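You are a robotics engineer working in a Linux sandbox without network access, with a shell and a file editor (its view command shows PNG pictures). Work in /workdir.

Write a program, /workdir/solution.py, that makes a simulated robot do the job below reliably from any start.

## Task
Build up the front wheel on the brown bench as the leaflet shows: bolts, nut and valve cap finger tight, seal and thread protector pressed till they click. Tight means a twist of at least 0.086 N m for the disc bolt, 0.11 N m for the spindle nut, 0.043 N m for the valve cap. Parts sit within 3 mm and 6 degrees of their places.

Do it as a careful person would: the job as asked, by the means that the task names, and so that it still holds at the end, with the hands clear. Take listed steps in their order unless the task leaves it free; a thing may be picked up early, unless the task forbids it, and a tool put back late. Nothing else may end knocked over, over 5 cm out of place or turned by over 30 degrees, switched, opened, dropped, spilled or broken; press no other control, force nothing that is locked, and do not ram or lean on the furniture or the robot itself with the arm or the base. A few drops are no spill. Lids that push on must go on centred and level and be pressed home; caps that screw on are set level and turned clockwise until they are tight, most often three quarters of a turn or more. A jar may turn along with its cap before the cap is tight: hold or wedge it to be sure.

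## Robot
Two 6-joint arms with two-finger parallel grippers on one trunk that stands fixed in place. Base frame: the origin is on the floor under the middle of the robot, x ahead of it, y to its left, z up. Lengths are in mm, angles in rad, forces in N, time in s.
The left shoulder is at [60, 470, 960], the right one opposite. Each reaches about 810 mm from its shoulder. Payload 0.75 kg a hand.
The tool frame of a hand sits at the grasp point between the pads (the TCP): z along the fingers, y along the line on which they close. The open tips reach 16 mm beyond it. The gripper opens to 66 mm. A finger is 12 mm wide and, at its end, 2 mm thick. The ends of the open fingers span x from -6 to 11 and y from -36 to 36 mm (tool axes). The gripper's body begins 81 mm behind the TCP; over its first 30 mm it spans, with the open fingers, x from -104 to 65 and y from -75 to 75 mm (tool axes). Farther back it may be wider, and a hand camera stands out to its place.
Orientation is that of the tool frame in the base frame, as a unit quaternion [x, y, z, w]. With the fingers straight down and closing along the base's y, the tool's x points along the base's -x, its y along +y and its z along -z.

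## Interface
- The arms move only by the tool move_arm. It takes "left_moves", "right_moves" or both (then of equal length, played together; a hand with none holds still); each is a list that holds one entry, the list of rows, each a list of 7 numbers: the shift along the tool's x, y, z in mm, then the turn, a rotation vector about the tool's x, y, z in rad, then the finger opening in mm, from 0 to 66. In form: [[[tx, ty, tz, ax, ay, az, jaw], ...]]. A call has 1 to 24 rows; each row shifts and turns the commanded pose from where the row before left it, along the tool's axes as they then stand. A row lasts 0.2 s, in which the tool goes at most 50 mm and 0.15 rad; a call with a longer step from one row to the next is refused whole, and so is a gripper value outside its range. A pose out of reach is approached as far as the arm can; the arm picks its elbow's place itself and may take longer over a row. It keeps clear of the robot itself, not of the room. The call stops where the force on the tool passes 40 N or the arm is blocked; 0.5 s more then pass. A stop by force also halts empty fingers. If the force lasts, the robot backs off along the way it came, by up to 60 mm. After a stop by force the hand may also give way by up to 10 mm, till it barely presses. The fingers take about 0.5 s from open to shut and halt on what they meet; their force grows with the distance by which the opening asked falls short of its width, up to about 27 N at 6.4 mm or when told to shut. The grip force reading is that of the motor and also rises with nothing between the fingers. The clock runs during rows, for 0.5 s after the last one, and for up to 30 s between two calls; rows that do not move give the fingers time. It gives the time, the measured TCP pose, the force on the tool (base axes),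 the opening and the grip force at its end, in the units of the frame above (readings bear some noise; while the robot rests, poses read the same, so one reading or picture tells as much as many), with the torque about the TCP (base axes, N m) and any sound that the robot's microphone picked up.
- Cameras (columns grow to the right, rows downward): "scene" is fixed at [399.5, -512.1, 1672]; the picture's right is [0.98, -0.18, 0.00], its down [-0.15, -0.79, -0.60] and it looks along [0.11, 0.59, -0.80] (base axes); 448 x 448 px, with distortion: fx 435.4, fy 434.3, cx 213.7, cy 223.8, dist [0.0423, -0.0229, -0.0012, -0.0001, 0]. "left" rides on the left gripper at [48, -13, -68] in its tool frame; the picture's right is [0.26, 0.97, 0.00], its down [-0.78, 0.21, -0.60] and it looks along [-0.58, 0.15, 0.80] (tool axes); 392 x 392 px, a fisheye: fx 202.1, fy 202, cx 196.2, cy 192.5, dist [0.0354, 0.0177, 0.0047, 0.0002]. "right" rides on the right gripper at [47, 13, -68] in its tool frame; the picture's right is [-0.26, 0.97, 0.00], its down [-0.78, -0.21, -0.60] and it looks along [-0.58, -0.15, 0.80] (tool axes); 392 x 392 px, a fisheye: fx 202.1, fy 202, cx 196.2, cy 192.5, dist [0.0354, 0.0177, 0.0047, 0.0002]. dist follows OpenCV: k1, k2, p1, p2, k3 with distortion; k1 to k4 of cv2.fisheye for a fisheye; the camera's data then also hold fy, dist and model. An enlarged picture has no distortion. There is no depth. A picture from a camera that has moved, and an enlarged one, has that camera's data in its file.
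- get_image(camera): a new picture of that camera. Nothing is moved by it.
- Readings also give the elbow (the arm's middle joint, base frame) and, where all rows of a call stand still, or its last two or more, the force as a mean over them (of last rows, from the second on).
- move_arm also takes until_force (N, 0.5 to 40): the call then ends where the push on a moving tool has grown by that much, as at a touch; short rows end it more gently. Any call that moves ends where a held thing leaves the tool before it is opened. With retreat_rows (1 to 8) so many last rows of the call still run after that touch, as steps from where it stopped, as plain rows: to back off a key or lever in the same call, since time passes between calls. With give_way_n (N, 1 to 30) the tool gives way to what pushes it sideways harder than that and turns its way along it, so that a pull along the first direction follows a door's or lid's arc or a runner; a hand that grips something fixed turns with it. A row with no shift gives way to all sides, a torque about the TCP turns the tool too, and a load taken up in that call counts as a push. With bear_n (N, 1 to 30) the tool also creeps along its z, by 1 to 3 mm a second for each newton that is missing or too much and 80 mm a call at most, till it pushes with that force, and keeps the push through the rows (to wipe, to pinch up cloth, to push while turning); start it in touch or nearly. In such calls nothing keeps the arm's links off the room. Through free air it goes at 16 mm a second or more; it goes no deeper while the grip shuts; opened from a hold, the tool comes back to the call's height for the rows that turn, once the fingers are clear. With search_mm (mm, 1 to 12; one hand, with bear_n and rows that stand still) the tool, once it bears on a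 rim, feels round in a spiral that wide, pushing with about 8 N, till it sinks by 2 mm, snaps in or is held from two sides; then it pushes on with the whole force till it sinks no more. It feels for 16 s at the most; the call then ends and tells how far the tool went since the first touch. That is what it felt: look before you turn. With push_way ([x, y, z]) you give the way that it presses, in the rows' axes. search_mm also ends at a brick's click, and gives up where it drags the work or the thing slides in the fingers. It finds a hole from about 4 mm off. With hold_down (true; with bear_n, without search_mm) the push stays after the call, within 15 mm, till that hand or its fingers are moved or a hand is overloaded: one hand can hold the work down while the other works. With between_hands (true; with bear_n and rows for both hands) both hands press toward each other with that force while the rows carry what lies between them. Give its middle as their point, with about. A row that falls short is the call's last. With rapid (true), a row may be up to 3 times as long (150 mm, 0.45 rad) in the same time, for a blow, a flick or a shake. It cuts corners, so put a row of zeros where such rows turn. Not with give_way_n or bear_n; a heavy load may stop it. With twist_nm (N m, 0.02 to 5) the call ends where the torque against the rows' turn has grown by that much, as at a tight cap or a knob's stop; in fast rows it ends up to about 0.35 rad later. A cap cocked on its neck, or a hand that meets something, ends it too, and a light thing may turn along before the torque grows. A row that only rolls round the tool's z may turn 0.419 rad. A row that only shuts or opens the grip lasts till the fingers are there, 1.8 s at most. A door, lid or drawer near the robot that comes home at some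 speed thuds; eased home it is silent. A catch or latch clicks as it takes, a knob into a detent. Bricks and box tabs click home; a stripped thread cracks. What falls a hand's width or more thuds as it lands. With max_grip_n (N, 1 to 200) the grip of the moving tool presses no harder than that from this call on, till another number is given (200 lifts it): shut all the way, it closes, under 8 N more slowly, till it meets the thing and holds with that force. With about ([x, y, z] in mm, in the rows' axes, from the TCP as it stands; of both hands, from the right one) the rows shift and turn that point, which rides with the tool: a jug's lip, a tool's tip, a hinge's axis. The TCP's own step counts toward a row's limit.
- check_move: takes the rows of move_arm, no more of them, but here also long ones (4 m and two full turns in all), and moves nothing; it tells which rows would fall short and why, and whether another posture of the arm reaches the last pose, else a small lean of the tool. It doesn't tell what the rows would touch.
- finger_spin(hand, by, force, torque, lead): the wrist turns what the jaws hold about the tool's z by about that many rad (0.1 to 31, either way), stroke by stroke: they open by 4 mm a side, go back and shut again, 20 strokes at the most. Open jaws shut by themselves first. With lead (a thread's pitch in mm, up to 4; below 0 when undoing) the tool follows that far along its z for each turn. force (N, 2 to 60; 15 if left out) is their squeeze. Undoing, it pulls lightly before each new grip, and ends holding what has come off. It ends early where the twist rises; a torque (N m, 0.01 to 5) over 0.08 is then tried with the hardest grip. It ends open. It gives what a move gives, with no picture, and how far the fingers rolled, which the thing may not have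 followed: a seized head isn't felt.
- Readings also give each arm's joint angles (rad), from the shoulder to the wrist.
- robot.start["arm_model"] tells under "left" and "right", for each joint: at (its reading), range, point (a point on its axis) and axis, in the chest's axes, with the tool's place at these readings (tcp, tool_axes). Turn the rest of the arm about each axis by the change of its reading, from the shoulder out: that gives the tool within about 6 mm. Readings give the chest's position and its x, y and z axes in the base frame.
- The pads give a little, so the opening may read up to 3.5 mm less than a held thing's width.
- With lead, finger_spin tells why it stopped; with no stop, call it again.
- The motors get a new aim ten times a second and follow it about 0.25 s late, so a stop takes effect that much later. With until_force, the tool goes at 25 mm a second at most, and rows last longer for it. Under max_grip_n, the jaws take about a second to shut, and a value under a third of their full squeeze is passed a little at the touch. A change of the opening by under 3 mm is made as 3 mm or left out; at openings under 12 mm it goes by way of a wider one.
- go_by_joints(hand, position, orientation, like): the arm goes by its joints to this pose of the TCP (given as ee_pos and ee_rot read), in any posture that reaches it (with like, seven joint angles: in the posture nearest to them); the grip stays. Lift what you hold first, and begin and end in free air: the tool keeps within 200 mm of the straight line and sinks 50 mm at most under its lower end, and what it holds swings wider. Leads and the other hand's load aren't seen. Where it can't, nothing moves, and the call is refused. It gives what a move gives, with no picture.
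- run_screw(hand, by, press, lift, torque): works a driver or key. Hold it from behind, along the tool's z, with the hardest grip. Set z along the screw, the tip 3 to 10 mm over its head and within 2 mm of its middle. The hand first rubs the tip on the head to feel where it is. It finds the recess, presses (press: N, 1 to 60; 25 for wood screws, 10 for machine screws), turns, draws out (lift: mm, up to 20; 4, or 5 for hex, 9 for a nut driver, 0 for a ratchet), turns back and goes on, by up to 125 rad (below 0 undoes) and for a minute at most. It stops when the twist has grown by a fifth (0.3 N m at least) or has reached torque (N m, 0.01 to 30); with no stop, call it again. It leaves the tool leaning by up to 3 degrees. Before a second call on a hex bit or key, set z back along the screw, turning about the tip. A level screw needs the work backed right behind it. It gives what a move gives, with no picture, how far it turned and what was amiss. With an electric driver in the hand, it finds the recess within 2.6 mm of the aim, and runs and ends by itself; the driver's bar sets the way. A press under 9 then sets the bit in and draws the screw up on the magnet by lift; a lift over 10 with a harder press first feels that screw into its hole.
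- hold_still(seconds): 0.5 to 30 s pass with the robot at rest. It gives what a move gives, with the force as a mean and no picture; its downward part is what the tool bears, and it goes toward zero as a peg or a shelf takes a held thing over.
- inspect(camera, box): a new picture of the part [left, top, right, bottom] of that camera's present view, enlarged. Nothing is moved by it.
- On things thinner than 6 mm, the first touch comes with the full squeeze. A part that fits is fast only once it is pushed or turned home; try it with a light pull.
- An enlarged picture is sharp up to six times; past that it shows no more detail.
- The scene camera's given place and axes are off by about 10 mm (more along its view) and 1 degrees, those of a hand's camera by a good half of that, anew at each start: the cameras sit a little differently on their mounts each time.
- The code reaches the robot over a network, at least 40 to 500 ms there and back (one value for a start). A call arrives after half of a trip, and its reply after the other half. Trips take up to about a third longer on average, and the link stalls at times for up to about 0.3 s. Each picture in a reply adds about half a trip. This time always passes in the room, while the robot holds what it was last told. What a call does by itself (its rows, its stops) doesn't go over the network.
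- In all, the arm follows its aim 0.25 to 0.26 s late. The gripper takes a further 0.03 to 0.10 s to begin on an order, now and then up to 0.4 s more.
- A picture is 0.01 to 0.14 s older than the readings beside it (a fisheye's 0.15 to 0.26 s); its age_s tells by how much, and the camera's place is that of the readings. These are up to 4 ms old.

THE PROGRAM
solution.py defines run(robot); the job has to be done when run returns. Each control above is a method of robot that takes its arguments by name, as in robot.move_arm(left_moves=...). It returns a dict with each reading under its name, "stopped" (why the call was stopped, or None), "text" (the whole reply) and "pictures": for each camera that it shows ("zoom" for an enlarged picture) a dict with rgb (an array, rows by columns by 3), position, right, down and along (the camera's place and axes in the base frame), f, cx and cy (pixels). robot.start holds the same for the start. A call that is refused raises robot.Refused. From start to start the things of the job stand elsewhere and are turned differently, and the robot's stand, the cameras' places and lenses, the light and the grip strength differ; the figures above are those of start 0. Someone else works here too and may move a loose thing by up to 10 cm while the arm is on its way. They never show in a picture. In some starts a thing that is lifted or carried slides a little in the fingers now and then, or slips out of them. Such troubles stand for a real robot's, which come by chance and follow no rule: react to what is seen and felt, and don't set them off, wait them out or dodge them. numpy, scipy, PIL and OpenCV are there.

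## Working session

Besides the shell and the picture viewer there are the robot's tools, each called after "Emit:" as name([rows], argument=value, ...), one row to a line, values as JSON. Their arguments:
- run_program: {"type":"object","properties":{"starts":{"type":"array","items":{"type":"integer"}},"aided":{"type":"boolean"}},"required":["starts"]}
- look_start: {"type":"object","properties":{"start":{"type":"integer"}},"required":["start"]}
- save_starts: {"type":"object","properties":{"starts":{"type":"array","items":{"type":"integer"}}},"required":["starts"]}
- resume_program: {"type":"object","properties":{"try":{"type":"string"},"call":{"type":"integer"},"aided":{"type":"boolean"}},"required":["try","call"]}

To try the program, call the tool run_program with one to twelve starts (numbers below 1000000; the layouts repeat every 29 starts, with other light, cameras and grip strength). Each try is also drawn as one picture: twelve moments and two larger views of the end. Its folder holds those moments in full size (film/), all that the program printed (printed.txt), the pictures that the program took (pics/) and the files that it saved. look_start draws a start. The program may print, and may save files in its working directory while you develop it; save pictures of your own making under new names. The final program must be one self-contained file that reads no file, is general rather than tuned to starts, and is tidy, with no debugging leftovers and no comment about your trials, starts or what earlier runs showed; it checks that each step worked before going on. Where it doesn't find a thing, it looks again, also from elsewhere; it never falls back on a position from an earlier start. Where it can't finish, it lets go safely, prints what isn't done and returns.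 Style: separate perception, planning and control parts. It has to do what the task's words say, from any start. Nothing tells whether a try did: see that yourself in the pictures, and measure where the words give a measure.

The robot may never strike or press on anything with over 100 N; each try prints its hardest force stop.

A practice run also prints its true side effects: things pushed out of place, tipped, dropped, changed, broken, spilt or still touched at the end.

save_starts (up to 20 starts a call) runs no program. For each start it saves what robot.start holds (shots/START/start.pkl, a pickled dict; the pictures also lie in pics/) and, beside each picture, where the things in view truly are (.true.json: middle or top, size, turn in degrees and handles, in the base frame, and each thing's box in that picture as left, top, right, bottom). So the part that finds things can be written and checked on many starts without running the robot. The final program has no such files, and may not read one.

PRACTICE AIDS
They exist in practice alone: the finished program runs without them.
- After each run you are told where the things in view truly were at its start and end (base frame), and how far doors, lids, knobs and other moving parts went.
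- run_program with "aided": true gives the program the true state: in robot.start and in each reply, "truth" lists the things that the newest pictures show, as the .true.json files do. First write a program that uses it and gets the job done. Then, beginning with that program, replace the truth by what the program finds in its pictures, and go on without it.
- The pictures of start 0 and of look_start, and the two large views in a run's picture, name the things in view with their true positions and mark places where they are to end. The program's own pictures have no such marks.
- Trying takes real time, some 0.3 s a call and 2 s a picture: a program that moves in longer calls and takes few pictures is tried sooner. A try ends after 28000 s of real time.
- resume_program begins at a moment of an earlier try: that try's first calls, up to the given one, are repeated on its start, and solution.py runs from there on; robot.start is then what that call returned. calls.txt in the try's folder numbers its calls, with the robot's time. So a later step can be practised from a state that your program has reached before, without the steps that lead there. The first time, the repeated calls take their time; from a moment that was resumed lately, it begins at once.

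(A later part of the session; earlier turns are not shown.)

```bash
cd /workdir && cat src/g_arm.py src/h_handling.py
```

```text
# =====================================================================================
# Control: one soft arm
# =====================================================================================

class Trouble(Exception):
    """A step didn't work."""


class Arm:
    """Moves one hand to true poses, allowing for its joints' friction, sag and give."""
    PLAY = np.array([2.6, 6.5, 5, 2.5, 3, 3]) * 1e-3        # rad by which friction holds joints back
    DRAG = np.array([1, 1, 0, 5]) * 1e-3                    # more of it, to the N m of the arm's weight
    STICK = np.array([0.6, 1, 1, 0.7, 1, 0.7])              # how much of that outlasts a row
    SAG = np.array([2.35, 1.9, 8, 3]) * 1e-3                # rad to the N m of the arm's weight
    GIVE = np.array([14.5, 4.1, 3.2, 19, 11, 90]) * 1e-3    # rad to the N m of a load
    RUN_UP = np.array([-3, 12, -10, -3, -5, -3]) * 1e-3     # the last motion before a precise stop
    OPEN = 66.0

    def __init__(self, robot, side, calibration, planner):
        self.robot, self.side, self.calibration, self.planner = robot, side, calibration, planner
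        self.linkage = planner.linkage
        self.jaw, self.load, self.weight, self.sounds = self.OPEN, (), 0.0, []
        self.lag = np.zeros(6)
        self.read(robot.start)
        self.rest()

    def read(self, reply):
        def reading(name):
            return np.array(reply[f"{self.side}_{name}"], float)

        axes = Rotation.from_quat(reading("ee_rot")).as_matrix()
        self.joints = self.linkage.joints(pose(axes, reading("ee_pos")))
        self.posture, self.force = reading("joint angles"), reading("wrist_force")
        self.width, self.torque = float(reading("gripper_width")), reading("wrist_torque")
        self.still = False
        if reply.get("heard"):
            self.sounds.append(str(reply["heard"]))
        return reply

    @property
    def tool(self):
        return self.calibration.true_tool(self.side, self.joints)

    def at(self, point=TOE):
        return apply(self.tool, point)

    def send(self, aims, jaws=None, **options):
        """Plays commanded poses as rows; tells why that was stopped, or None."""
        rows, before = [], self.aim
        for aim, jaw in zip(aims, jaws or [self.jaw] * len(aims)):
            hop = twist_between(before, aim)
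            count = int(max(length(hop[:3]) / 45, length(hop[3:]) / 0.145)) + 1
            for step in poses_between(before, aim, count):
                rows.append((step, [float(v) for v in (*twist_between(before, step), jaw)]))
                before = step
        for first in range(0, len(rows), 24):
            batch = rows[first:first + 24]
            self.aim, self.jaw = batch[-1][0], batch[-1][1][6]
            moves = {f"{self.side}_moves": [[row for _, row in batch]]}
            reply = self.read(self.robot.move_arm(**moves, **options))
            if reply["stopped"] or "out of reach" in reply["text"]:
                self.rest()
                return reply["stopped"] or "out of reach"
        return None

    def command(self, aim):
        """Sets the commanded pose outright, which suits only one that is very near."""
        try:
            self.aim, before = aim, self.aim
            self.read(self.robot.go_by_joints(
                hand=self.side, position=aim[:3, 3].tolist(), like=self.posture.tolist(),
                orientation=Rotation.from_matrix(aim[:3, :3]).as_quat().tolist()))
        except self.robot.Refused:
            self.aim = before
            return False
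        return True

    def rest(self):
        """Takes the present pose as the commanded one, which a stop leaves unknown."""
        self.goal, self.way, self.push = self.tool, np.zeros(6), np.zeros(3)
        self.aim = self.linkage.tool(self.joints)
        self.command(self.aim_for(self.joints))

    def give(self, q, push, point):
        """How far the joints yield when this point of the hand pushes with that force."""
        levers = self.linkage.jacobian(q, apply(self.linkage.tool(q), point))[:3] / 1000
        return self.GIVE * (push @ levers)

    def aim_for(self, q, point=TOE):
        """The command under which the joints come to these readings, the way they now move."""
        torques = self.calibration.weight_torques(self.side, q)
        play = self.PLAY + np.r_[0, self.DRAG * np.abs(torques), 0]
        lag = self.lag * (1 + self.way * np.sign(self.RUN_UP)) / 2
        give = self.give(q, self.push, point)
        if self.weight:
            give += self.give(q, self.weight * UP, np.mean(self.load, 0))
        return self.linkage.tool(q + lag + play * self.way + give - np.r_[0, self.SAG * torques, 0])

    def follow(self, tools, push=(0, 0, 0), point=TOE, **options):
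        """Goes through the poses, a row for each, while the push changes by 5 N a row."""
        start, change = self.push, np.array(push, float) - self.push
        rise = max(1, int(np.ceil(length(change) / 5)))
        aims, before = [], self.calibration.joints_for(self.side, self.goal)
        tools = list(tools) + [tools[-1]] * (rise - len(tools))
        path = [self.calibration.joints_for(self.side, tool) for tool in tools]
        if np.any(path < np.minimum(JOINT_LOW, before) - 0.12) or np.any(path > JOINT_HIGH + 0.1):
            raise Trouble(f"the {self.side} arm can't take a pose that the step needs")
        for row, q in enumerate(path):
            self.way, before = np.clip(self.STICK * self.way + (q - before) / 0.004, -1, 1), q
            self.push = start + change * min(1, (row + 1) / rise)
            aims.append(self.aim_for(q, point))
        self.goal = tools[-1]
        return self.send(aims, **options)

    def move(self, tool, step=12.0, **options):
        """Goes straight, by so many mm a row."""
        hop = twist_between(self.goal, tool)
        count = int(max(length(hop[:3]) / step, length(hop[3:]) / 0.08)) + 1
        return self.follow(poses_between(self.goal, tool, count), **options)

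    def shift(self, by, **options):
        return self.move(shifted(self.goal, by), **options)

    def rise(self, height):
        """Goes straight up till the toes are truly this high."""
        for _ in range(4):
            if self.at()[2] < height:
                self.move(self.planner.lifted(self.goal, height + 4 - self.at()[2]), step=8)

    def travel(self, tool, step=35.0):
        """Goes there round what is in the way."""
        stopped = self.follow(self.planner.route(self.goal, tool, max(self.jaw, self.width),
                                                 self.load, step))
        if stopped:
            raise Trouble(f"the {self.side} arm was stopped on its way: {stopped}")

    def approach(self, tool):
        """Comes to a near pose with each joint on the same side of its friction every time."""
        q = self.calibration.joints_for(self.side, tool)
        self.way = -np.sign(self.RUN_UP)
        stopped = self.send([self.aim_for(q - self.RUN_UP)])
        if stopped:
            return stopped
        self.goal, self.way = tool, np.sign(self.RUN_UP)
        return None if self.command(self.aim_for(q)) else self.send([self.aim_for(q)])

    def settle(self, tool, point=TOE, side=0.7, height=1.2, tries=8):
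        """Corrects the command, in free air, till the point is that near to its place."""
        far = length(twist_between(self.goal, tool) * [1, 1, 1, 100, 100, 100]) > 3
        if (far or self.push.any()) and self.move(tool, step=8):
            return False
        for attempt in range(tries):
            if self.approach(tool):
                return False
            miss = self.at(point) - apply(tool, point)
            if (length(miss[:2]) < side and abs(miss[2]) < height
                    and length(twist_between(self.tool, tool)[3:]) < 1 * DEG):
                return True
            self.learn(0.9 if length(miss) > 1.5 else 0.5)
        return False

    def learn(self, gain):
        miss = self.calibration.joints_for(self.side, self.goal) - self.joints
        self.lag = np.clip(self.lag + gain * miss, -0.025, 0.025)

    def drag(self, tool, point, limit, near=0.4):
        """Pulls a held thing level with a growing force till the point is at its place."""
        push = np.zeros(3)
        for _ in range(12):
            stopped = self.move(tool, step=3, push=push, point=point)
            miss = (apply(tool, point) - self.at(point))[:2]
            if stopped or length(miss) < near:
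                break
            levers = self.linkage.jacobian(self.joints, self.at(point))[:2]
            push[:2] += 700 * np.linalg.solve(levers * self.GIVE @ levers.T, miss)
            push *= min(1, limit / length(push))

    def relax(self):
        """Stops pushing on what the hand touches."""
        self.move(self.tool)

    def grip(self, opening, **options):
        self.send([self.aim], [float(np.clip(opening, 0, self.OPEN))], **options)
        return self.width

    def wait(self, seconds=0.5):
        self.read(self.robot.hold_still(seconds=seconds))
        self.still = True

    def come_to_rest(self):
        if not self.still:
            self.wait(0.6)


# =====================================================================================
# Control: taking, carrying and setting down the small parts
# =====================================================================================

class Hand:
    """An arm with its camera and what it holds."""

    def __init__(self, arm, eye):
        self.arm, self.eye, self.planner, self.room = arm, eye, arm.planner, arm.planner.room
        self.part, self.hold = None, None

    @property
    def foot(self):
        """The middle of the held part's underside, in the tool's frame."""
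        return self.hold[:3, 3]

    def park(self, lean=10 * DEG):
        """Stands out of the other arm's way."""
        tool = hand_pose(self.planner.linkage.shoulder + [260 + 200 * np.sin(lean), 0, 40], 0, lean)
        if not np.allclose(tool, self.arm.goal):
            self.arm.travel(tool)

    def find_fingers(self):
        pictures = []
        for lean in np.array([10, 30, 50, 20, 40, 0]) * DEG:
            self.park(lean)
            pictures.append(self.eye.look_at_fingers())
            if len(pictures) > 2 and self.eye.check_fingers(pictures, 1 - 0.06 * len(pictures)):
                return
        raise Trouble(f"the {self.arm.side} camera can't make out the fingers")

    def grasp_for(self, part, leans=None):
        """The best plain grip with one of these leans; without them, the best of any sort."""
        kind, ignore = part.kind, (part, part.stand)
        grasp = self.planner.grasp(kind, part.place, LEANS if leans is None else leans,
                                   heading(part.pose[:3, 0]), ignore)
        if grasp.tool is None and leans is None:
            return self.planner.cramped_grasp(kind, part.place, ignore)
        return grasp

    def hover(self, part, leans):
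        """Stands some way over the grip on a part; gives the poses that lead from there to here."""
        grasp = self.grasp_for(part, leans)
        if grasp.tool is None:
            raise Trouble(f"no free way to the {part.kind.name}")
        way = self.planner.way_out(grasp, 16, (part, part.stand))
        self.arm.jaw = grasp.opening
        self.arm.travel(way[-1])
        return way

    def see(self, part, reach):
        if not self.eye.check_standing(part, reach):
            raise Trouble(f"the {part.kind.name} isn't where it was")
        self.room.note(part)

    def glance(self, place):
        """Notes any parts that have come to stand round this place."""
        middle = np.array([place[0], place[1], BENCH])
        known = [thing for thing in self.room.posts if isinstance(thing, Part)]
        found = self.eye.find_parts(self.eye.look(middle + 10 * UP, 80), middle, KIT, known)
        for merit, part in found:
            if merit > 1.1:
                say("glance", part.kind.name, part.place, merit)
                self.room.note(part)

    def glance_ahead(self, place):
        """Looks, past the held part, at the place where it is to stand."""
        tool = hand_pose(place, self.planner.bearing_of(place), lean_of(inverse(self.hold)),
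                         np.array([55, 0, 135]))
        self.arm.travel(self.planner.lifted(tool, max(0, SPIGOT - apply(tool, TOE)[2])))
        self.glance(place)

    def take(self, part, leans=None):
        arm, kind = self.arm, part.kind
        clear, part.landmark = int((kind.height - kind.toe + 9) / 5), None
        self.hover(part, leans)
        self.see(part, 22)
        self.glance(part.place)
        way, planned = self.hover(part, leans), part.place
        arm.follow(way[clear::2][::-1])
        self.see(part, 5)
        way = [shifted(tool, part.place - planned) for tool in way]
        arm.settle(way[clear], PAD, side=1.5, height=2)
        arm.follow(way[clear - 1::-1])
        arm.settle(way[0], PAD, side=0.9, height=0.9, tries=4)
        self.part, self.hold = part, hold_of(arm.tool, part)
        arm.grip(kind.squeeze)
        arm.load = apply(self.hold, post_points((0, 0), kind.width / 2, 0, kind.height, 2))
        del self.room.posts[part]
        arm.follow(way[1:6] + way[6::2])
        self.check_grip()

    def check_grip(self):
        kind = self.part.kind
        if not (kind.squeeze or kind.width - 5) < self.arm.width < kind.width + 3:
            raise Trouble(f"the {kind.name} isn't in the fingers")

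    def see_hold(self):
        self.check_grip()
        seen = self.eye.check_held(self.part.kind, self.hold)
        say("hold", self.part.kind.name, self.arm.width, None if seen is None else twist_between(self.hold, seen) / [1, 1, 1, DEG, DEG, DEG])
        if seen is not None:
            self.hold = seen

    def tool_for(self, place, yaw):
        """The tool's pose in which the held part stands upright at this place."""
        return pose(rot_z(yaw), place) @ inverse(self.hold)

    def put(self, place, stand=None):
        """Sets the held part down on the bench or in a stand."""
        arm, part = self.arm, self.part
        tool = self.planner.grasp(part.kind, place, [lean_of(inverse(self.hold))], None, [stand]).tool
        if tool is None:
            raise Trouble(f"no way to set the {part.kind.name} down")
        yaw, depth = yaw_of(tool), stand.top[2] - place[2] if stand else 0
        arm.travel(shifted(tool, (depth + 20) * UP))
        self.see_hold()
        tool = self.tool_for(place, yaw)
        arm.settle(shifted(tool, (depth + 5) * UP), self.foot, side=1.0)
        arm.move(shifted(tool, -UP), step=3)
        if arm.at(self.foot)[2] > place[2] + 1.2:
            arm.shift(-4 * UP, step=2)
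        say("put", part.kind.name, arm.at(self.foot) - place)
        if arm.at(self.foot)[2] > place[2] + 3:
            raise Trouble(f"something is in the way of the {part.kind.name}")
        part.pose, part.landmark, part.stand = pose(rot_z(yaw), place), None, stand
        self.room.note(part)
        self.let_go(part.top[2])

    def let_go(self, top):
        """Opens the fingers and lifts them over this height."""
        self.arm.grip(self.part.kind.width + 9)
        self.part, self.arm.load = None, ()
        self.arm.rise(top + 10)
```

```bash
cd /workdir && cat src/i_shop.py src/j_steps.py; cat dev/rig.py dev/main.py dev/core.py dev/ed.py dev/show.py dev/mv.py
```

```text
# =====================================================================================
# Control: getting to know the workplace, and fetching parts in it
# =====================================================================================

STANDS = {BOLT: (COLLAR, 14), WASHER: (NUT, 0)}     # what takes a part, and how deep


class Workshop:
    """The two hands, the wheel and the parts."""

    def __init__(self, robot):
        self.room = Room()
        linkages = {side: Linkage(shoulder) for side, shoulder in SHOULDERS.items()}
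        self.calibration = Calibration(linkages)
        arms = [Arm(robot, side, self.calibration, Planner(linkage, self.room))
                for side, linkage in linkages.items()]
        self.left, self.right = self.hands = [Hand(arm, Eye(robot, arm)) for arm in arms]
        self.parts, self.disc, self.landmark, self.hub_shape = [], None, None, HUB_SHAPE

    def get_bearings(self):
        for hand in (self.right, self.left):
            hand.find_fingers()
        self.find_wheel()
        for hand, count in ((self.left, 11), (self.right, 7)):
            self.calibrate(hand, count)
            hand.park()

    def find_wheel(self):
        hand = self.left
        for x, y, distance in ((620, 230, 330), (600, 230, 260), (560, 60, 300), (620, 400, 300)):
            middle = np.array([x, y, FLANGE])
            hand.arm.travel(hand.planner.views(middle, distance)[0][1])
            fit = hand.eye.find_hub(middle, 150)
            if fit is not None:
                self.mark_wheel(fit.pose)
                return
        raise Trouble("the wheel's hub isn't to be seen")

    def note_wheel(self):
        self.room.note_wheel(self.calibration.landmarks[self.landmark])

    def mark_wheel(self, seen):
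        """Makes the hub, seen in a new place, a new landmark."""
        guess = pose(rot_z(heading(seen[:3, 0])), [*seen[:2, 3], FLANGE])
        self.landmark = self.calibration.new_landmark(guess, [30, 30, 0.3, 1e-3, 1e-3, 0.1])
        self.note_wheel()

    def watch_wheel(self):
        """Looks whether the wheel has shifted on the bench, and if so measures it anew."""
        hand, hub = self.use(self.left), self.room.hub
        hand.arm.jaw = hand.arm.OPEN
        for reach, (_, tool) in zip((8, 25, 60, 110), hand.planner.views(hub, 190)):
            hand.arm.travel(tool)
            fit, picture = hand.eye.check_hub(self.hub_shape, [self.room.wheel], reach), hand.eye.picture
            if fit is not None:
                shift = picture.at_height(picture.pixels(fit.pose[:3, 3]), hub[2]) - hub
                turn = twist_between(self.room.wheel, fit.pose)[5]
                say("wheel", shift, turn / DEG, fit.support)
                if length(shift) + 50 * abs(turn) > 1:
                    self.mark_wheel(fit.pose)
                    self.calibrate(hand, 4)
                return
        raise Trouble("the wheel's hub isn't to be seen")

    def calibrate(self, hand, count):
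        """Looks at the hub from many postures, which brings out the errors of the readings."""
        seen, side = 0, hand.arm.side
        for tool in hand.planner.varied_views(self.room.hub, 2 * count):
            hand.arm.travel(tool)
            fit = hand.eye.check_hub(self.hub_shape, [self.room.wheel], 40 if seen < 4 else 14)
            if fit is not None:
                self.calibration.add(side, hand.eye.picture, self.landmark, fit, 0.004)
                self.note_wheel()
                seen += 1
            if seen == count:
                break
        if seen < 4:
            raise Trouble(f"the {side} camera can't make out the hub")

    def scan(self, cells, choice):
        """Gives a picture of each patch of the bench, by the hand that has the better view."""
        plan = [(cell, *max(((hand, hand.planner.views(cell)) for hand in self.hands),
                            key=lambda option: [merit for merit, _ in option[1]])) for cell in cells]
        for cell, hand, views in sorted(plan, key=lambda item: item[1].arm.side):
            if views:
                self.use(hand).arm.travel(views[choice % len(views)][1])
                yield hand.eye, hand.eye.look(cell + 10 * UP, 90), cell

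    def use(self, hand):
        """Gives the hand, with the other one out of its way."""
        (self.right if hand is self.left else self.left).park()
        return hand

    def survey(self):
        """Finds all the parts, looking from other sides as long as one is missing."""
        found = []
        for choice in (0, 2, 5):
            for eye, picture, cell in self.scan(bench_cells(self.room.hub), choice):
                found += eye.find_parts(picture, cell, KIT)
                if self.disc is None:
                    self.disc = eye.find_disc(picture, cell)
            self.parts = likeliest_parts(found, [] if self.disc is None else [self.disc])
            if self.disc is not None and len(self.parts) == sum(s.count for s in KIT.values()):
                break
        self.note_parts()

    def note_parts(self):
        if self.disc is not None:
            self.room.posts["disc"] = [(*self.disc[:2, 3], 110, DISC_REST)]
        for part in self.parts:
            self.room.note(part)
            if KIT[part.kind].rest:
                part.stand = part.kind
                self.room.posts.setdefault(part.kind, []).append((*part.place[:2], 22, BENCH + 20))

    def part(self, kind):
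        for part in self.parts:
            if part.kind is kind:
                return part
        raise Trouble(f"the {kind.name} isn't to be seen")

    def fetch(self, kind, leans):
        """Brings a part into the left hand, which is to hold it with one of these leans."""
        part = self.part(kind)
        if self.left.grasp_for(part, leans).tool is None:
            (self.ferry_to_stand if kind in STANDS else self.ferry)(part, leans)
        self.use(self.left).take(part, leans)

    def ferry(self, part, leans):
        """Sets a part down where the left hand can take it with one of these leans."""
        grasp, hand = max(((hand.grasp_for(part), hand) for hand in self.hands), key=lambda o: o[0])
        if grasp.merit < -2:
            raise Trouble(f"no free way to the {part.kind.name}")
        self.use(hand).take(part)
        self.set_down(hand, [(self.left.planner, leans), (self.right.planner, LEANS[2:4])])

    def set_down(self, hand, users=()):
        """Stands the held part on a free place that also suits these planners with their leans."""
        for _ in range(3):
            spot = handover_spot([*users, (hand.planner, [lean_of(inverse(hand.hold))])])
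            if spot is not None:
                hand.glance_ahead(spot)
                if self.room.is_free(spot):
                    return hand.put(spot)
        raise Trouble("there is no free place on the bench")

    def ferry_to_stand(self, part, leans):
        """Hands over a part that can't be taken off the bare bench, with another as its stand."""
        kind, depth = STANDS[part.kind]
        stand = self.part(kind)

        def at_stand(hand, choice):
            return [lean for lean in choice if hand.planner.grasp(
                part.kind, stand.top - depth * UP, [lean], None, [stand]).merit > 36]

        hand = max(self.hands, key=lambda hand: hand.grasp_for(part, LEANS))
        if not (at_stand(self.left, leans) and hand.grasp_for(part, at_stand(hand, LEANS)).merit > 0):
            self.ferry(stand, leans)
        self.use(hand).hover(stand, LEANS)
        hand.see(stand, 15)
        hand.take(part, at_stand(hand, LEANS))
        hand.put(stand.top - depth * UP, stand)


# =====================================================================================
# Control: the steps of the leaflet
# =====================================================================================

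class Fitter:
    """Sets parts on the wheel with the left hand and presses them home."""

    def __init__(self, shop):
        self.shop, self.room, self.hand = shop, shop.room, shop.left
        self.arm, self.eye, self.planner = shop.left.arm, shop.left.eye, shop.left.planner

    def on_spindle(self, z):
        return self.room.hub + (z - FLANGE) * UP

    def bring(self, kind, angle=0.0):
        """Fetches a part for the spindle; gives the turn that the hand can make there."""
        self.shop.watch_wheel()
        return self.fetch(kind, self.planner.strokes(
            self.room.hub, (FLANGE, SPINDLE_TOP + kind.toe + 15), kind.width + 9, angle))

    def fetch(self, kind, strokes):
        self.shop.fetch(kind, [stroke.lean for stroke in strokes[:4]
                               if stroke.merit > strokes[0].merit - 0.1])
        lean = lean_of(inverse(self.hand.hold))
        say("fetched", kind.name, lean / DEG)
        return min(strokes, key=lambda stroke: abs(stroke.lean - lean))

    def enter(self, mouth, yaw, depth=8.0):
        """Starts the held part on the pin, or in the hole, that has its mouth there."""
        arm, hand = self.arm, self.hand
        arm.travel(hand.tool_for(mouth + 14 * UP, yaw))
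        for radius in (0.7, 1.1, 1.6, 0.7, 2.0):
            hand.see_hold()
            tool = hand.tool_for(mouth, yaw)
            arm.settle(shifted(tool, 4 * UP), hand.foot, side=0.7, height=1.2)
            for offset in (0 * UP, *(-radius * level(yaw + np.array([0, 1, -1, 2]) * np.pi / 2))):
                arm.approach(shifted(tool, offset - 3 * UP))
                say("try", offset, arm.at(hand.foot) - mouth)
                if arm.at(hand.foot)[2] < mouth[2] - 1.5:
                    break
            arm.shift((3 - depth) * UP, step=2)
            hand.see_hold()
            say("in", arm.at(hand.foot) - mouth)
            if arm.at(hand.foot)[2] < mouth[2] - 0.4 * depth:
                return
            arm.move(shifted(tool, 14 * UP), step=5)
        raise Trouble(f"the {hand.part.kind.name} doesn't go in its place")

    def lower(self, z, yaw):
        """Slides the held part down the spindle till its underside is at this height."""
        self.arm.move(self.hand.tool_for(self.on_spindle(z), yaw), step=4)
        self.hand.check_grip()

    def leave(self):
        """Lets go of a part on the spindle and lifts the fingers clear of it."""
        self.shop.parts.remove(self.hand.part)
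        self.hand.let_go(SPINDLE_TOP)

    def twist(self, point, yaw, lean, force, offset=0.0):
        """Turns the hand to this heading while its point, kept on the spindle's axis, bears down."""
        arm, start = self.arm, yaw_of(self.arm.goal)
        place = self.on_spindle(arm.at(point)[2]) + offset
        tool = hand_pose(place, start, lean, point)
        return arm.follow([tool] * 3 + poses_round(tool, place, wrap(yaw - start)),
                          push=-force * UP, point=point)

    def tamp(self, stroke, opening, top, done):
        """Bears down with a fingertip on each side of the spindle, harder and harder."""
        arm, force, offset, home = self.arm, 12, np.zeros(3), False
        arm.grip(opening)
        for _ in range(12):
            arm.settle(hand_pose(self.on_spindle(top + 6), stroke.middle, stroke.lean), side=1,
                       height=2, tries=3)
            arm.shift(-7 * UP, step=3)
            for yaw in (stroke.first, stroke.last, stroke.middle):
                stopped = self.twist(TOE, yaw, stroke.lean, force, offset)
                miss = arm.at(TOE) - self.on_spindle(top)
                offset[:2] = np.clip(offset[:2] - 0.5 * miss[:2], -4, 4)
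                say("tamp", force, miss, top + miss[2], arm.force)
                if stopped or done(top + miss[2]) or length(miss[:2]) > 3.5:
                    break
            arm.relax()
            force, top = min(force + 3 * (miss[2] > -1.5), 28), top + miss[2]
            home = done(top) and (arm.sounds or miss[2] > -0.7)
            if home:
                break
        arm.rise(SPINDLE_TOP + 10)
        return home

    def fit_tube(self):
        yaw = self.bring(TUBE).middle
        self.enter(self.on_spindle(SPINDLE_TOP), yaw)
        self.lower(SPIGOT + 4 - TUBE.toe, yaw)
        self.leave()

    def fit_bearing(self):
        """Works the tight bearing down the spindle by twisting it to and fro."""
        arm, hand, stroke, force = self.arm, self.hand, self.bring(BEARING, 50 * DEG), 8
        self.enter(self.on_spindle(SPINDLE_TOP), stroke.middle)
        self.lower(884, stroke.middle)
        for count in range(24):
            before = arm.at(TOE)[2]
            self.twist(hand.foot, (stroke.first, stroke.last)[count % 2], stroke.lean, force)
            say("twist", force, arm.at(hand.foot) - self.on_spindle(0), arm.force, arm.width)
            force += 1.5 * (before - arm.at(TOE)[2] < 1.5)
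            if arm.at(TOE)[2] < SPIGOT + 1 or force > 19:
                break
        arm.relax()
        hand.see_hold()
        top = arm.at(hand.foot)[2] + BEARING.height
        self.leave()
        arm.sounds.clear()
        if not self.tamp(stroke, 16, top, lambda top: top < BEARING_TOP + 1.2):
            raise Trouble("the ball bearing doesn't go home")

    def fit_seal(self):
        arm, stroke = self.arm, self.bring(SEAL, 20 * DEG)
        self.enter(self.on_spindle(SPINDLE_TOP), stroke.middle)
        arm.settle(self.hand.tool_for(self.on_spindle(SPIGOT + 5), stroke.middle), self.hand.foot)
        self.lower(SPIGOT - 1, stroke.middle)
        self.leave()
        arm.sounds.clear()
        if not self.tamp(stroke, 26, SPIGOT + 4, lambda top: arm.sounds):
            raise Trouble("the dust seal doesn't click home")


class DiscStep:
    """Carries the brake disc to the hub and works it into its seat."""
    WEIGHT = 6.0

    def __init__(self, hand):
        self.arm, self.eye, self.planner, self.room = hand.arm, hand.eye, hand.planner, hand.room

    def see(self, guess, reach, tilts=(0,)):
        guesses = [nudged(guess, np.array([0, 0, 0, a, b, c]) * DEG)
                   for a, b, c in product(tilts, tilts, (0, -3, 3, -6, 6))]
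        disc = self.eye.check_disc(guesses, reach)
        if disc is None:
            raise Trouble("the brake disc isn't where it should be")
        return disc

    def bring(self, disc):
        arm, plan = self.arm, plan_disc(self.planner, disc)
        if plan is None:
            raise Trouble("no way to carry the brake disc")
        window, side, lean, release = plan

        def grip():
            return ring_grip(disc, heading(disc[:3, 0]) + window, side, lean, 15 * DEG)

        arm.jaw = 33
        arm.travel(nudged(grip(), [0, 0, -45, 0, 0, 0]))
        disc = self.see(disc, 15)
        arm.settle(nudged(grip(), [0, 0, -24, 0, 0, 0]), DISC_PAD)
        arm.settle(grip(), DISC_PAD, side=1, height=1, tries=3)
        arm.grip(0)
        hold = inverse(arm.tool) @ disc
        arm.load, arm.weight = apply(hold, 110 * level(np.arange(24) * 15 * DEG)), self.WEIGHT
        self.room.posts.pop("disc", None)
        arm.shift(40 * UP, step=5)
        arm.travel(shifted(release, 55 * UP), step=20)
        release = release @ hold @ inverse(self.see(arm.tool @ hold, 6, (-3, 0, 3))) @ arm.tool
        arm.settle(shifted(release, 48 * UP), DISC_PAD, side=2, height=3)
        arm.settle(shifted(release, 5 * UP), DISC_PAD)
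        arm.move(release, step=2)
        arm.weight /= 2
        arm.move(release)
        arm.load, arm.weight = (), 0.0
        arm.grip(31)
        arm.move(nudged(release, [0, 0, -20, 0, 0, 0]), step=5)
        arm.move(self.planner.lifted(arm.goal, 30))

    def seat(self):
        arm, grip = self.arm, spoke_grip(self.planner)
        for _ in range(8):
            seat = pose(at=self.room.hub + DISC_THICKNESS * UP)
            arm.jaw = 50
            arm.travel(self.planner.lifted(seat @ grip, 70))
            disc = self.see(shifted(seat, 2 * UP), 14, (-3, 0, 3))
            miss = twist_between(seat, disc)
            say("disc", miss / [1, 1, 1, DEG, DEG, DEG])
            if length(miss[:3]) < 1.5 and tilt_of(disc) < 0.7 * DEG and abs(miss[5]) < 0.4 * DEG:
                return
            arm.jaw = 24
            arm.settle(shifted(disc @ grip, 17 * UP), side=1.2, height=2)
            arm.move(disc @ grip, step=4)
            if arm.grip(0) > 8:
                arm.load, arm.weight = [inverse(grip)[:3, 3]], self.WEIGHT / 2
                arm.drag(shifted(seat @ grip, (arm.tool - seat @ grip)[2, 3] * UP), arm.load[0], 14,
                         near=0.3)
                arm.load, arm.weight = (), 0.0
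                arm.relax()
            arm.grip(24)
            arm.shift(20 * UP, step=6)
        raise Trouble("the brake disc doesn't sit in its seat")


"""dev harness: logs calls, pictures and fits; checkpoints"""
from core import *
import core, io, traceback
LOG=[];KINDS={'tube':TUBE,'bearing':BEARING,'seal':SEAL,'bolt':BOLT,'collar':COLLAR,'washer':WASHER,'nut':NUT,'cap':CAP,'protector':PROTECTOR}
def start_no(): return int(''.join(ch for ch in os.getcwd().split('start')[-1].split('_')[0] if ch.isdigit()))
def where():
    f=sys._getframe(2);n=[]
    while f and f.f_code.co_name!='run': n.append(f.f_code.co_name);f=f.f_back
    return '/'.join(x for x in n[::-1] if x not in('send','command','follow','approach','<lambda>','call','logged'))
class Proxy:
    def __init__(s,robot,n=0): s._r,s.n,s.start,s.Refused,s.t=robot,n,robot.start,robot.Refused,robot.start.get('time_s',0);Proxy.me=s
    def __getattr__(s,name):
        def call(**k):
            s.n+=1;w=where()
            try: r=getattr(s._r,name)(**k)
            except s.Refused as e: LOG.append(dict(kind='refused',n=s.n,t=s.t,where=w,text=str(e)));say('refused',w[-40:],str(e)[:90]);raise
            s.t=r.get('time_s',s.t);s.truth=r.get('truth');s.reply=r
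            if name in('inspect','get_image'):
                d=list(r['pictures'].values())[0];LOG.append(dict(kind='pic',n=s.n,t=s.t,where=w,h=k['camera'],id=id(d['rgb']),p={**d,'rgb':cv2.imencode('.png',d['rgb'])[1]},truth=s.truth,fits=[]))
            else:
                LOG.append(dict(kind='move',n=s.n,t=s.t,where=w,name=name,args=k,r={a:b for a,b in r.items() if a not in('pictures','truth')}))
                if r['stopped'] or r.get('heard'): say('>>',w[-40:],str(r['stopped'])[:80],r.get('heard') or '')
            return r
        return call
def say(*a,loud=False):
    t=f'[{Proxy.me.n} {Proxy.me.t:.0f}s] '+' '.join('%.2f'%x if isinstance(x,float) else str(x) for x in a)
    open('said.txt','a').write(t+'\n')
    if loud or a[0]=='CHECKPOINT': print(t)
core.say=say
def entry(picture): return next((e for e in LOG[::-1] if e.get('id')==id(picture.rgb)),None)
_ss=core.search_shape
def _search(picture,shape,*a,**k):
    f=_ss(picture,shape,*a,**k);e=entry(picture)
    if e is None: e=dict(kind='pic',n=Proxy.me.n,t=Proxy.me.t,where='check_fingers/x',h='x',p={**picture.data,'rgb':cv2.imencode('.png',picture.rgb)[1]},fits=[]) if hasattr(Proxy,'me') else {};LOG.append(e)
    if e: e['fits'].append((shape.edges.astype(np.float32),shape.walls,shape.solids,f.from_camera,f.support,f.in_view))
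    return f
core.search_shape=search_shape=_search
_fh=core.fit_held
def _held(picture,kind,tool,hold):
    f=_fh(picture,kind,tool,hold);e=entry(picture);shape=kind.shape+kind.underside
    if e: e['fits'].append((shape.edges.astype(np.float32),shape.walls,shape.solids,f.from_camera,f.support,f.in_view));e.update(hold=hold,part=kind.name)
    return f
core.fit_held=_held
_look=Eye.look
def logged(s,X,*a,**k):
    p=_look(s,X,*a,**k);entry(p).update(camera=p.camera,free=np.packbits(p.free>.5),w=s.arm.width,tool=s.arm.tool,at=np.array(X));return p
Eye.look=logged
_read=Arm.read
def read(s,r):
    if s.side+'_ee_pos' not in r: r=s.robot.hold_still(seconds=.5)
    _read(s,r)
    if LOG and LOG[-1]['kind']=='move' and hasattr(s,'goal'): LOG[-1].update(h=s.side,tool=s.tool,goal=s.goal,q=s.joints,aim=s.linkage.joints(s.aim),lag=s.lag.copy(),push=s.push.copy())
    return r
Arm.read=read
class P(pickle.Pickler):
    def persistent_id(s,o): return 'robot' if isinstance(o,Proxy) else o.name if isinstance(o,Kind) else None
class U(pickle.Unpickler):
    def persistent_load(s,i): return getattr(Proxy,'me',None) if i=='robot' else next(k for k in vars(core).values() if isinstance(k,Kind) and k.name==i)
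def checkpoint(shop,name):
    shop.left.arm.wait();P(open(f'state_{Proxy.me.n}.pkl','wb')).dump(shop);say('CHECKPOINT',name)
def state(run,n='*'): return U(open(sorted(glob.glob(f'/workdir/runs/{run}/state_{n}.pkl'),key=os.path.getmtime)[-1],'rb')).load()
def restore(run,n): Proxy.me.n=n;return state(run,n)
def guarded(f):
    def run(robot):
        t0=time.process_time()
        try: f(Proxy(robot))
        except Exception: say(' < '.join(f'{f.name}:{f.lineno}' for f in traceback.extract_tb(sys.exc_info()[2])[:0:-1]),repr(sys.exc_info()[1]),loud=True)
        pickle.dump(LOG,open('log.pkl','wb'));say('end; cpu',round(time.process_time()-t0))
    return run
def picture_of(e):
    p=Picture({**e['p'],'rgb':cv2.imdecode(e['p']['rgb'],1)})
    if 'camera' in e: p.camera=e['camera'];p.free=np.unpackbits(e['free'])[:p.free.size].reshape(p.free.shape).astype(np.float32)
    return p
def kind_of(name): return next((k for n,k in KINDS.items() if name.endswith(n)),None)
def true_parts(st): return [Part(kind_of(t['name']),pose(rot_z((t['yaw']+90)*DEG),[*t['centre'][:2],{BOLT:746,WASHER:754}.get(kind_of(t['name']),740)])) for n,t in things(st) if kind_of(t['name'])]
def things(st):
    from plan1 import things;return things(st%29)
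def tr(name,truth=None): return [(t['centre'],t['yaw'],t['tilt'],t['foot_top_z']) for t in truth or Proxy.me.truth or [] if name in t['name']]
def scene(X,radius):
    sc=Picture(pickle.load(open(f'/workdir/shots/{start_no()%29}/start.pkl','rb'))['pictures']['scene']);X=np.array(X,float)
    hw=max(sc.scale_at(X)*radius,20);uv=np.clip(sc.pixels(X),hw,448-hw);Proxy.me.inspect(camera='scene',box=[int(v) for v in (*(uv-hw),*(uv+hw))])
def true_room(st):
    room=Room();room.wheel=pose(at=[*HUBS[st%29],865.]);hub=room.hub;parts=true_parts(st)
    for p in parts: room.note(p)
    room.posts['hub']=[(*hub[:2],50,869),(*hub[:2],6,910),(hub[0]-171.4,hub[1]-15,4,877.2)]
    return room,hub,parts
def checkpoint(shop,name):
    shop.left.arm.wait();shop.stage=name;shop.t=Proxy.me.t;P(open(f'state_{Proxy.me.n}.pkl','wb')).dump(shop);say('cp',name);print(f'{name}@{Proxy.me.n}',end=' ')
def auto(robot):
    """the workshop of the checkpoint at which this try resumes, or a new one"""
    if robot.start['time_s']<1: shop=Workshop(robot);shop.stage=None;return shop
    for f in sorted(glob.glob(f'/workdir/runs/0[4-9]*_start{start_no()}/state_*.pkl')+glob.glob(f'/workdir/runs/[1-9]*_start{start_no()}/state_*.pkl'))[::-1]:
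        shop=U(open(f,'rb')).load()
        if np.abs(shop.left.arm.posture-robot.start['left_joint angles']).max()<.01 and abs(getattr(shop,'t',0)-robot.start['time_s'])<.6:
            robot.n=int(f.split('_')[-1][:-4]);return shop
def stages(shop,steps):
    names=[None]+[n for n,_ in steps]
    for n,f in steps[names.index(shop.stage):]: f();checkpoint(shop,n)
import sys; sys.path.insert(0,'/workdir/dev')
from rig import *
@guarded
def run(robot):
    shop=auto(robot);F=Fitter(shop);D=DiscStep(shop.left)
    stages(shop,[('bearings',shop.get_bearings),('survey',shop.survey),('tube',F.fit_tube),('bearing',F.fit_bearing),('seal',F.fit_seal),('brought',lambda:(shop.watch_wheel(),D.bring(shop.disc))),('disc',D.seat)])
import os
os.environ.setdefault('OMP_NUM_THREADS','1');os.environ.setdefault('OPENBLAS_NUM_THREADS','1')
import glob, pickle, time, sys, json
for _f in sorted(glob.glob('/workdir/src/*.py')): exec(compile(open(_f).read(),_f,'exec'))
from PIL import Image
np.set_printoptions(precision=2,suppress=True,linewidth=200)
def sheet(ims,cols,out='/tmp/m.png',size=None):
    if size: ims=[cv2.resize(i,(size,size),interpolation=cv2.INTER_AREA if i.shape[0]>size else cv2.INTER_CUBIC) for i in ims]
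    ims=list(ims)+[ims[0]*0]*(-len(ims)%cols)
    Image.fromarray(np.vstack([np.hstack(ims[i:i+cols]) for i in range(0,len(ims),cols)])).save(out)
def draw(pic,items=(),s=2,text=''):
    im=cv2.resize(pic.rgb,None,fx=s,fy=s,interpolation=cv2.INTER_CUBIC)
    for k,(shape,P) in enumerate(items):
        _,uv,_=outline(pic,shape,inverse(pic.camera)@P)
        if not len(uv): continue
        fr=pic.sample(pic.free,uv)
        for p,f in zip(np.clip((uv+.5)*s-.5,-99,5000),fr): cv2.circle(im,(int(p[0]*16),int(p[1]*16)),12,[(0,255,0),(0,200,255),(255,0,255)][k%3] if f>.5 else (255,0,0),-1,cv2.LINE_AA,4)
    cv2.putText(im,text,(4,13*s),0,.45*s,(255,255,0),s)
    return im
def load(run): return pickle.load(open(glob.glob(f'/workdir/runs/{run}')[-1]+'/log.pkl','rb'))
LINK={'left':Linkage([60,470,960]),'right':Linkage([60,-470,960])}
MOUNT0={'left':pose(from_rotvec([-0.5434,-0.4183,1.2642]),[48.3,-12.4,-70.2]),'right':pose(from_rotvec([-0.4478,-0.5824,1.7592]),[48,12.6,-67.5])}
def show_err(c,side):
    e=c.errors[side];return f"dq {e[:6]/DEG} mount {e[6:9]} {e[9:12]/DEG} sag {e[12:]/DEG}"
def truth0(st):
    d={}
    for c in ['scene','left','right']:
        for t in json.load(open(f'/workdir/shots/{st%29}/pics/000_{c}.true.json'))['things']: d[(t['name'],tuple(t['centre']))]=t
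    return list(d.values())

HUBS={0: (705, 180), 10: (705, 180), 17: (705, 230), 27: (705, 230), 3: (655, 130), 16: (655, 180), 13: (605, 130), 15: (655, 230), 24: (655, 230), 28: (655, 230), 4: (655, 280), 11: (605, 180), 12: (605, 180), 18: (605, 180), 2: (605, 230), 14: (605, 230), 20: (605, 230), 5: (605, 280), 19: (605, 280), 9: (605, 330), 1: (555, 180), 21: (555, 280), 6: (555, 230), 7: (555, 230), 8: (555, 230), 22: (555, 230), 23: (555, 230), 25: (555, 230), 26: (555, 230)}
import re
def sub(f,a,b,n=1):
    f='/workdir/src/'+f if '/' not in f else f
    s=open(f).read(); assert a in s,(f,a); open(f,'w').write(s.replace(a,b,n))
def put(f,text,after=None,cls=None):
    """replaces (or inserts after `after`) the def/class that text starts with; text='name' deletes"""
    f='/workdir/src/'+f;s=open(f).read();text=text.strip('\n')
    m=re.match(r'( *)(?:def|class) (\w+)',text);name=m.group(2) if m else text
    o=s.index('class '+cls) if cls else 0
    def span(name):
        m=re.compile(r'^( *)(?:def|class) '+name+r'\b',re.M).search(s,o)
        if not m: return None
        e=re.compile(r'\n+(?= {0,%d}[^ \n)])|\n*\Z'%len(m.group(1))).search(s,m.end());return m.start(),e.start(),e.end()
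    sp=span(name)
    if not m: s=s[:sp[0]].rstrip('\n')+s[sp[1]:]
    elif sp: s=s[:sp[0]]+text+s[sp[1]:]
    else: sp=span(after);s=s[:sp[1]]+('\n\n' if m.group(1) else '\n\n\n')+text+s[sp[1]:]
    open(f,'w').write(s)
# show.py RUN cols size [words in where] [a:b slice] [n1-n2 call range]
from rig import *
import re
run=sys.argv[1] if sys.argv[1]!='last' else os.path.basename(sorted(glob.glob('/workdir/runs/*'))[-1])
A=sys.argv[4:];sl=[t for t in A if ':' in t];rg=[tuple(map(int,t.split('-'))) for t in A if re.fullmatch(r'\d+-\d+',t)];tags=[t for t in A if t[0].isalpha()]
ims=[]
for run in run.split(','):
  L=[e for e in load(run+'*') if e['kind']=='pic' and 'dist' not in e['p'] and (not tags or any(t in e['where']+e['h'] for t in tags)) and (not rg or any(a<=e['n']<=b for a,b in rg))]
  if sl: L=eval('L['+sl[0]+']')
  for e in L:
    p=picture_of(e);F=sorted(e['fits'],key=lambda f:-f[4])[:1]
    im=draw(p,[(Shape(f[0].astype(float),*f[1:3]),p.camera@f[3]) for f in F if not os.environ.get('RAW')],1)
    im=cv2.resize(im,(int(sys.argv[3]),)*2,interpolation=cv2.INTER_AREA);cv2.putText(im,f"{e['n']}{e['h'][0]} {([''] + e['where'].split('/'))[-2].replace('check_','')} "+' '.join('%.2f'%f[4] for f in F),(2,12),0,.4,(255,255,0));ims.append(im)
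sheet(ims,int(sys.argv[2]))
# mv.py RUN a b [thing]: the moves between two calls, toe from the hub
from rig import *
run=sys.argv[1] if sys.argv[1]!='last' else os.path.basename(sorted(glob.glob('/workdir/runs/*'))[-1]);a,b=map(int,sys.argv[2:4])
hub=state('*_start'+run.split('start')[1]).room.hub*[1,1,0];np.set_printoptions(precision=1)
for e in load(run):
    if a<=e['n']<=b and e['kind']=='move' and 'tool' in e and e['name']!='hold_still' and not('settle' in e['where'] and e['name']=='move_arm'):
        h=e['h'];print(e['n'],e['where'][-18:],apply(e['tool'],TOE)-hub,'goal',apply(e['goal'],TOE)-hub,'y%d l%d'%(yaw_of(e['tool'])/DEG,lean_of(e['tool'])/DEG),e['r'][h+'_gripper_width'],np.round(e['r'][h+'_wrist_force']),(e['r']['stopped'] or '')[:50],e['r'].get('heard') or '')
    elif a<=e['n']<=b and e['kind']=='pic' and sys.argv[4:]: print(e['n'],tr(sys.argv[4],e['truth']))
```

```bash
cd /workdir/dev && tail -20 ../runs/051_start6/said.txt && python3 show.py 051_start6 4 300 && python3 mv.py 051_start6 455 560 | tail -40
```

```text
[457 668s] wheel [0.31 0.14 0.  ] 0.14 0.86
[475 693s] >> t_seal/bring/fetch/fetch/ferry/take/grip stopped in row 1 (right hand): the held thing left the tool; the commanded pose  
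[484 711s] hold dust seal 30.20 None
[488 716s] put dust seal [ 0.21  0.07 -0.2 ]
[518 754s] >> ges/fit_seal/bring/fetch/fetch/take/grip stopped in row 1 (left hand): the held thing left the tool; the commanded pose i 
[520 758s] check_grip:96 < take:91 < fetch:127 < fetch:22 < bring:18 < fit_seal:117 < stages:98 < run:6 Trouble("the dust seal isn't in the fingers")
[520 758s] end; cpu 14
455 watch_wheel/travel [-38.9  20.3 959.5] goal [-39.4  19.6 957.8] y-26 l25 65.9 [14. -8.  0.]  
458 ry/use/park/travel [-199.5  243.6 1003.2] goal [-199.8  245.5 1000. ] y0 l10 65.9 [10. -1.  2.]  
459 /take/hover/travel [-160.8 -317.6  821.6] goal [-158.7 -317.4  821.3] y18 l9 48.9 [ -8. -11.   2.]  
464 /take/hover/travel [-159.3 -317.   820.2] goal [-157.9 -317.3  821.3] y18 l9 48.9 [ -8. -10.   3.]  
465 h/fetch/ferry/take [-157.4 -318.9  754.4] goal [-157.9 -317.3  756.3] y18 l10 48.9 [2. 2. 4.]  
469 /ferry/take/settle [-157.5 -317.3  754.6] goal [-158.1 -317.4  756.2] y17 l10 48.9 [ -9. -10.   4.]  
470 h/fetch/ferry/take [-156.4 -316.   740.7] goal [-158.1 -317.4  741.2] y18 l10 48.9 [-4. -5.  5.]  
472 /ferry/take/settle [-158.4 -317.1  739.8] goal [-158.1 -317.4  741.2] y18 l10 48.9 [ -8. -11.   5.]  
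474 /ferry/take/settle [-158.2 -316.8  740.6] goal [-158.1 -317.4  741.2] y18 l9 48.9 [ -9. -10.   6.]  
475 ch/ferry/take/grip [-156.5 -315.2  740.7] goal [-158.1 -317.4  741.2] y18 l10 30.0 [4. 5. 0.] stopped in row 1 (right hand): the held thing left 
476 rry/take/grip/rest [-156.6 -315.3  740.7] goal [-156.5 -315.2  740.7] y18 l10 30.2 [-1. -1. -2.]  
477 h/fetch/ferry/take [-158.1 -316.1  821.2] goal [-158.1 -317.4  821.2] y17 l10 30.2 [-1.  1. -8.]  
478 lance_ahead/travel [-206.8 -333.4  868.4] goal [-205.5 -331.8  869. ] y51 l9 30.2 [10. 12. -3.]  
482 et_down/put/travel [-224.5 -353.1  761.7] goal [-223.2 -354.   761.3] y51 l9 30.2 [1. 2. 4.]  
487 et_down/put/settle [-223.5 -354.1  745. ] goal [-223.1 -353.9  745.7] y51 l9 30.2 [-7. -8.  6.]  
488 /set_down/put/move [-222.9 -353.8  740.5] goal [-223.1 -353.9  739.7] y51 l9 30.2 [-7. -8.  6.]  
489 wn/put/let_go/grip [-221.4 -352.4  740.7] goal [-223.1 -353.9  739.7] y51 l10 45.4 [-2. -3.  4.]  
490 t/let_go/rise/move [-222.2 -352.2  760.7] goal [-223.1 -353.9  760.5] y51 l9 45.4 [-1.  0. -9.]  
491 ch/use/park/travel [-199.9 -694.3  999.2] goal [-199.8 -694.5 1000. ] y0 l9 45.4 [12. -0.  1.]  
492 /take/hover/travel [-223.4 -354.   821.4] goal [-221.6 -346.6  821.3] y-66 l20 48.9 [-11.  24.   2.]  
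497 /take/hover/travel [-219.8 -352.4  820.8] goal [-220.5 -347.   821.3] y-65 l19 48.9 [-12.  26.  -0.]  
498 g/fetch/fetch/take [-220.  -347.9  757.1] goal [-220.5 -347.   756.3] y-65 l19 48.9 [ 3. -5.  4.]  
502 /fetch/take/settle [-218.9 -348.9  758. ] goal [-220.4 -346.8  756.1] y-65 l20 48.9 [-3.  6.  5.]  
504 /fetch/take/settle [-221.9 -346.4  755.4] goal [-220.4 -346.8  756.1] y-65 l19 48.9 [-6. 13.  5.]  
506 /fetch/take/settle [-221.4 -345.1  753.1] goal [-220.4 -346.8  756.1] y-64 l19 48.9 [-10.  23.   4.]  
508 /fetch/take/settle [-220.2 -347.2  756. ] goal [-220.4 -346.8  756.1] y-65 l20 48.9 [-8. 20.  4.]  
509 g/fetch/fetch/take [-220.3 -349.2  743.5] goal [-220.4 -346.8  741.1] y-65 l20 48.9 [-5. 11.  4.]  
511 /fetch/take/settle [-219.9 -348.   742.6] goal [-220.4 -346.8  741.1] y-65 l20 48.9 [-7. 15.  5.]  
513 /fetch/take/settle [-219.8 -346.4  740.2] goal [-220.4 -346.8  741.1] y-65 l19 48.9 [-10.  25.   4.]  
515 /fetch/take/settle [-220.2 -345.8  740.2] goal [-220.4 -346.8  741.1] y-65 l19 48.9 [-10.  24.   5.]  
517 /fetch/take/settle [-219.  -349.8  744.4] goal [-220.4 -346.8  741.1] y-65 l20 48.9 [ 3. -6.  3.]  
518 ch/fetch/take/grip [-220.  -349.6  744.2] goal [-220.4 -346.8  741.1] y-65 l20 28.6 [-2.  3. -0.] stopped in row 1 (left hand): the held thing left  
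519 tch/take/grip/rest [-220.  -349.6  744.2] goal [-220.  -349.6  744.2] y-65 l20 28.6 [-0. -0. -2.]  
520 g/fetch/fetch/take [-220.3 -346.3  821.5] goal [-220.4 -346.8  821.1] y-65 l20 28.6 [ 1. -2. -8.]  
```

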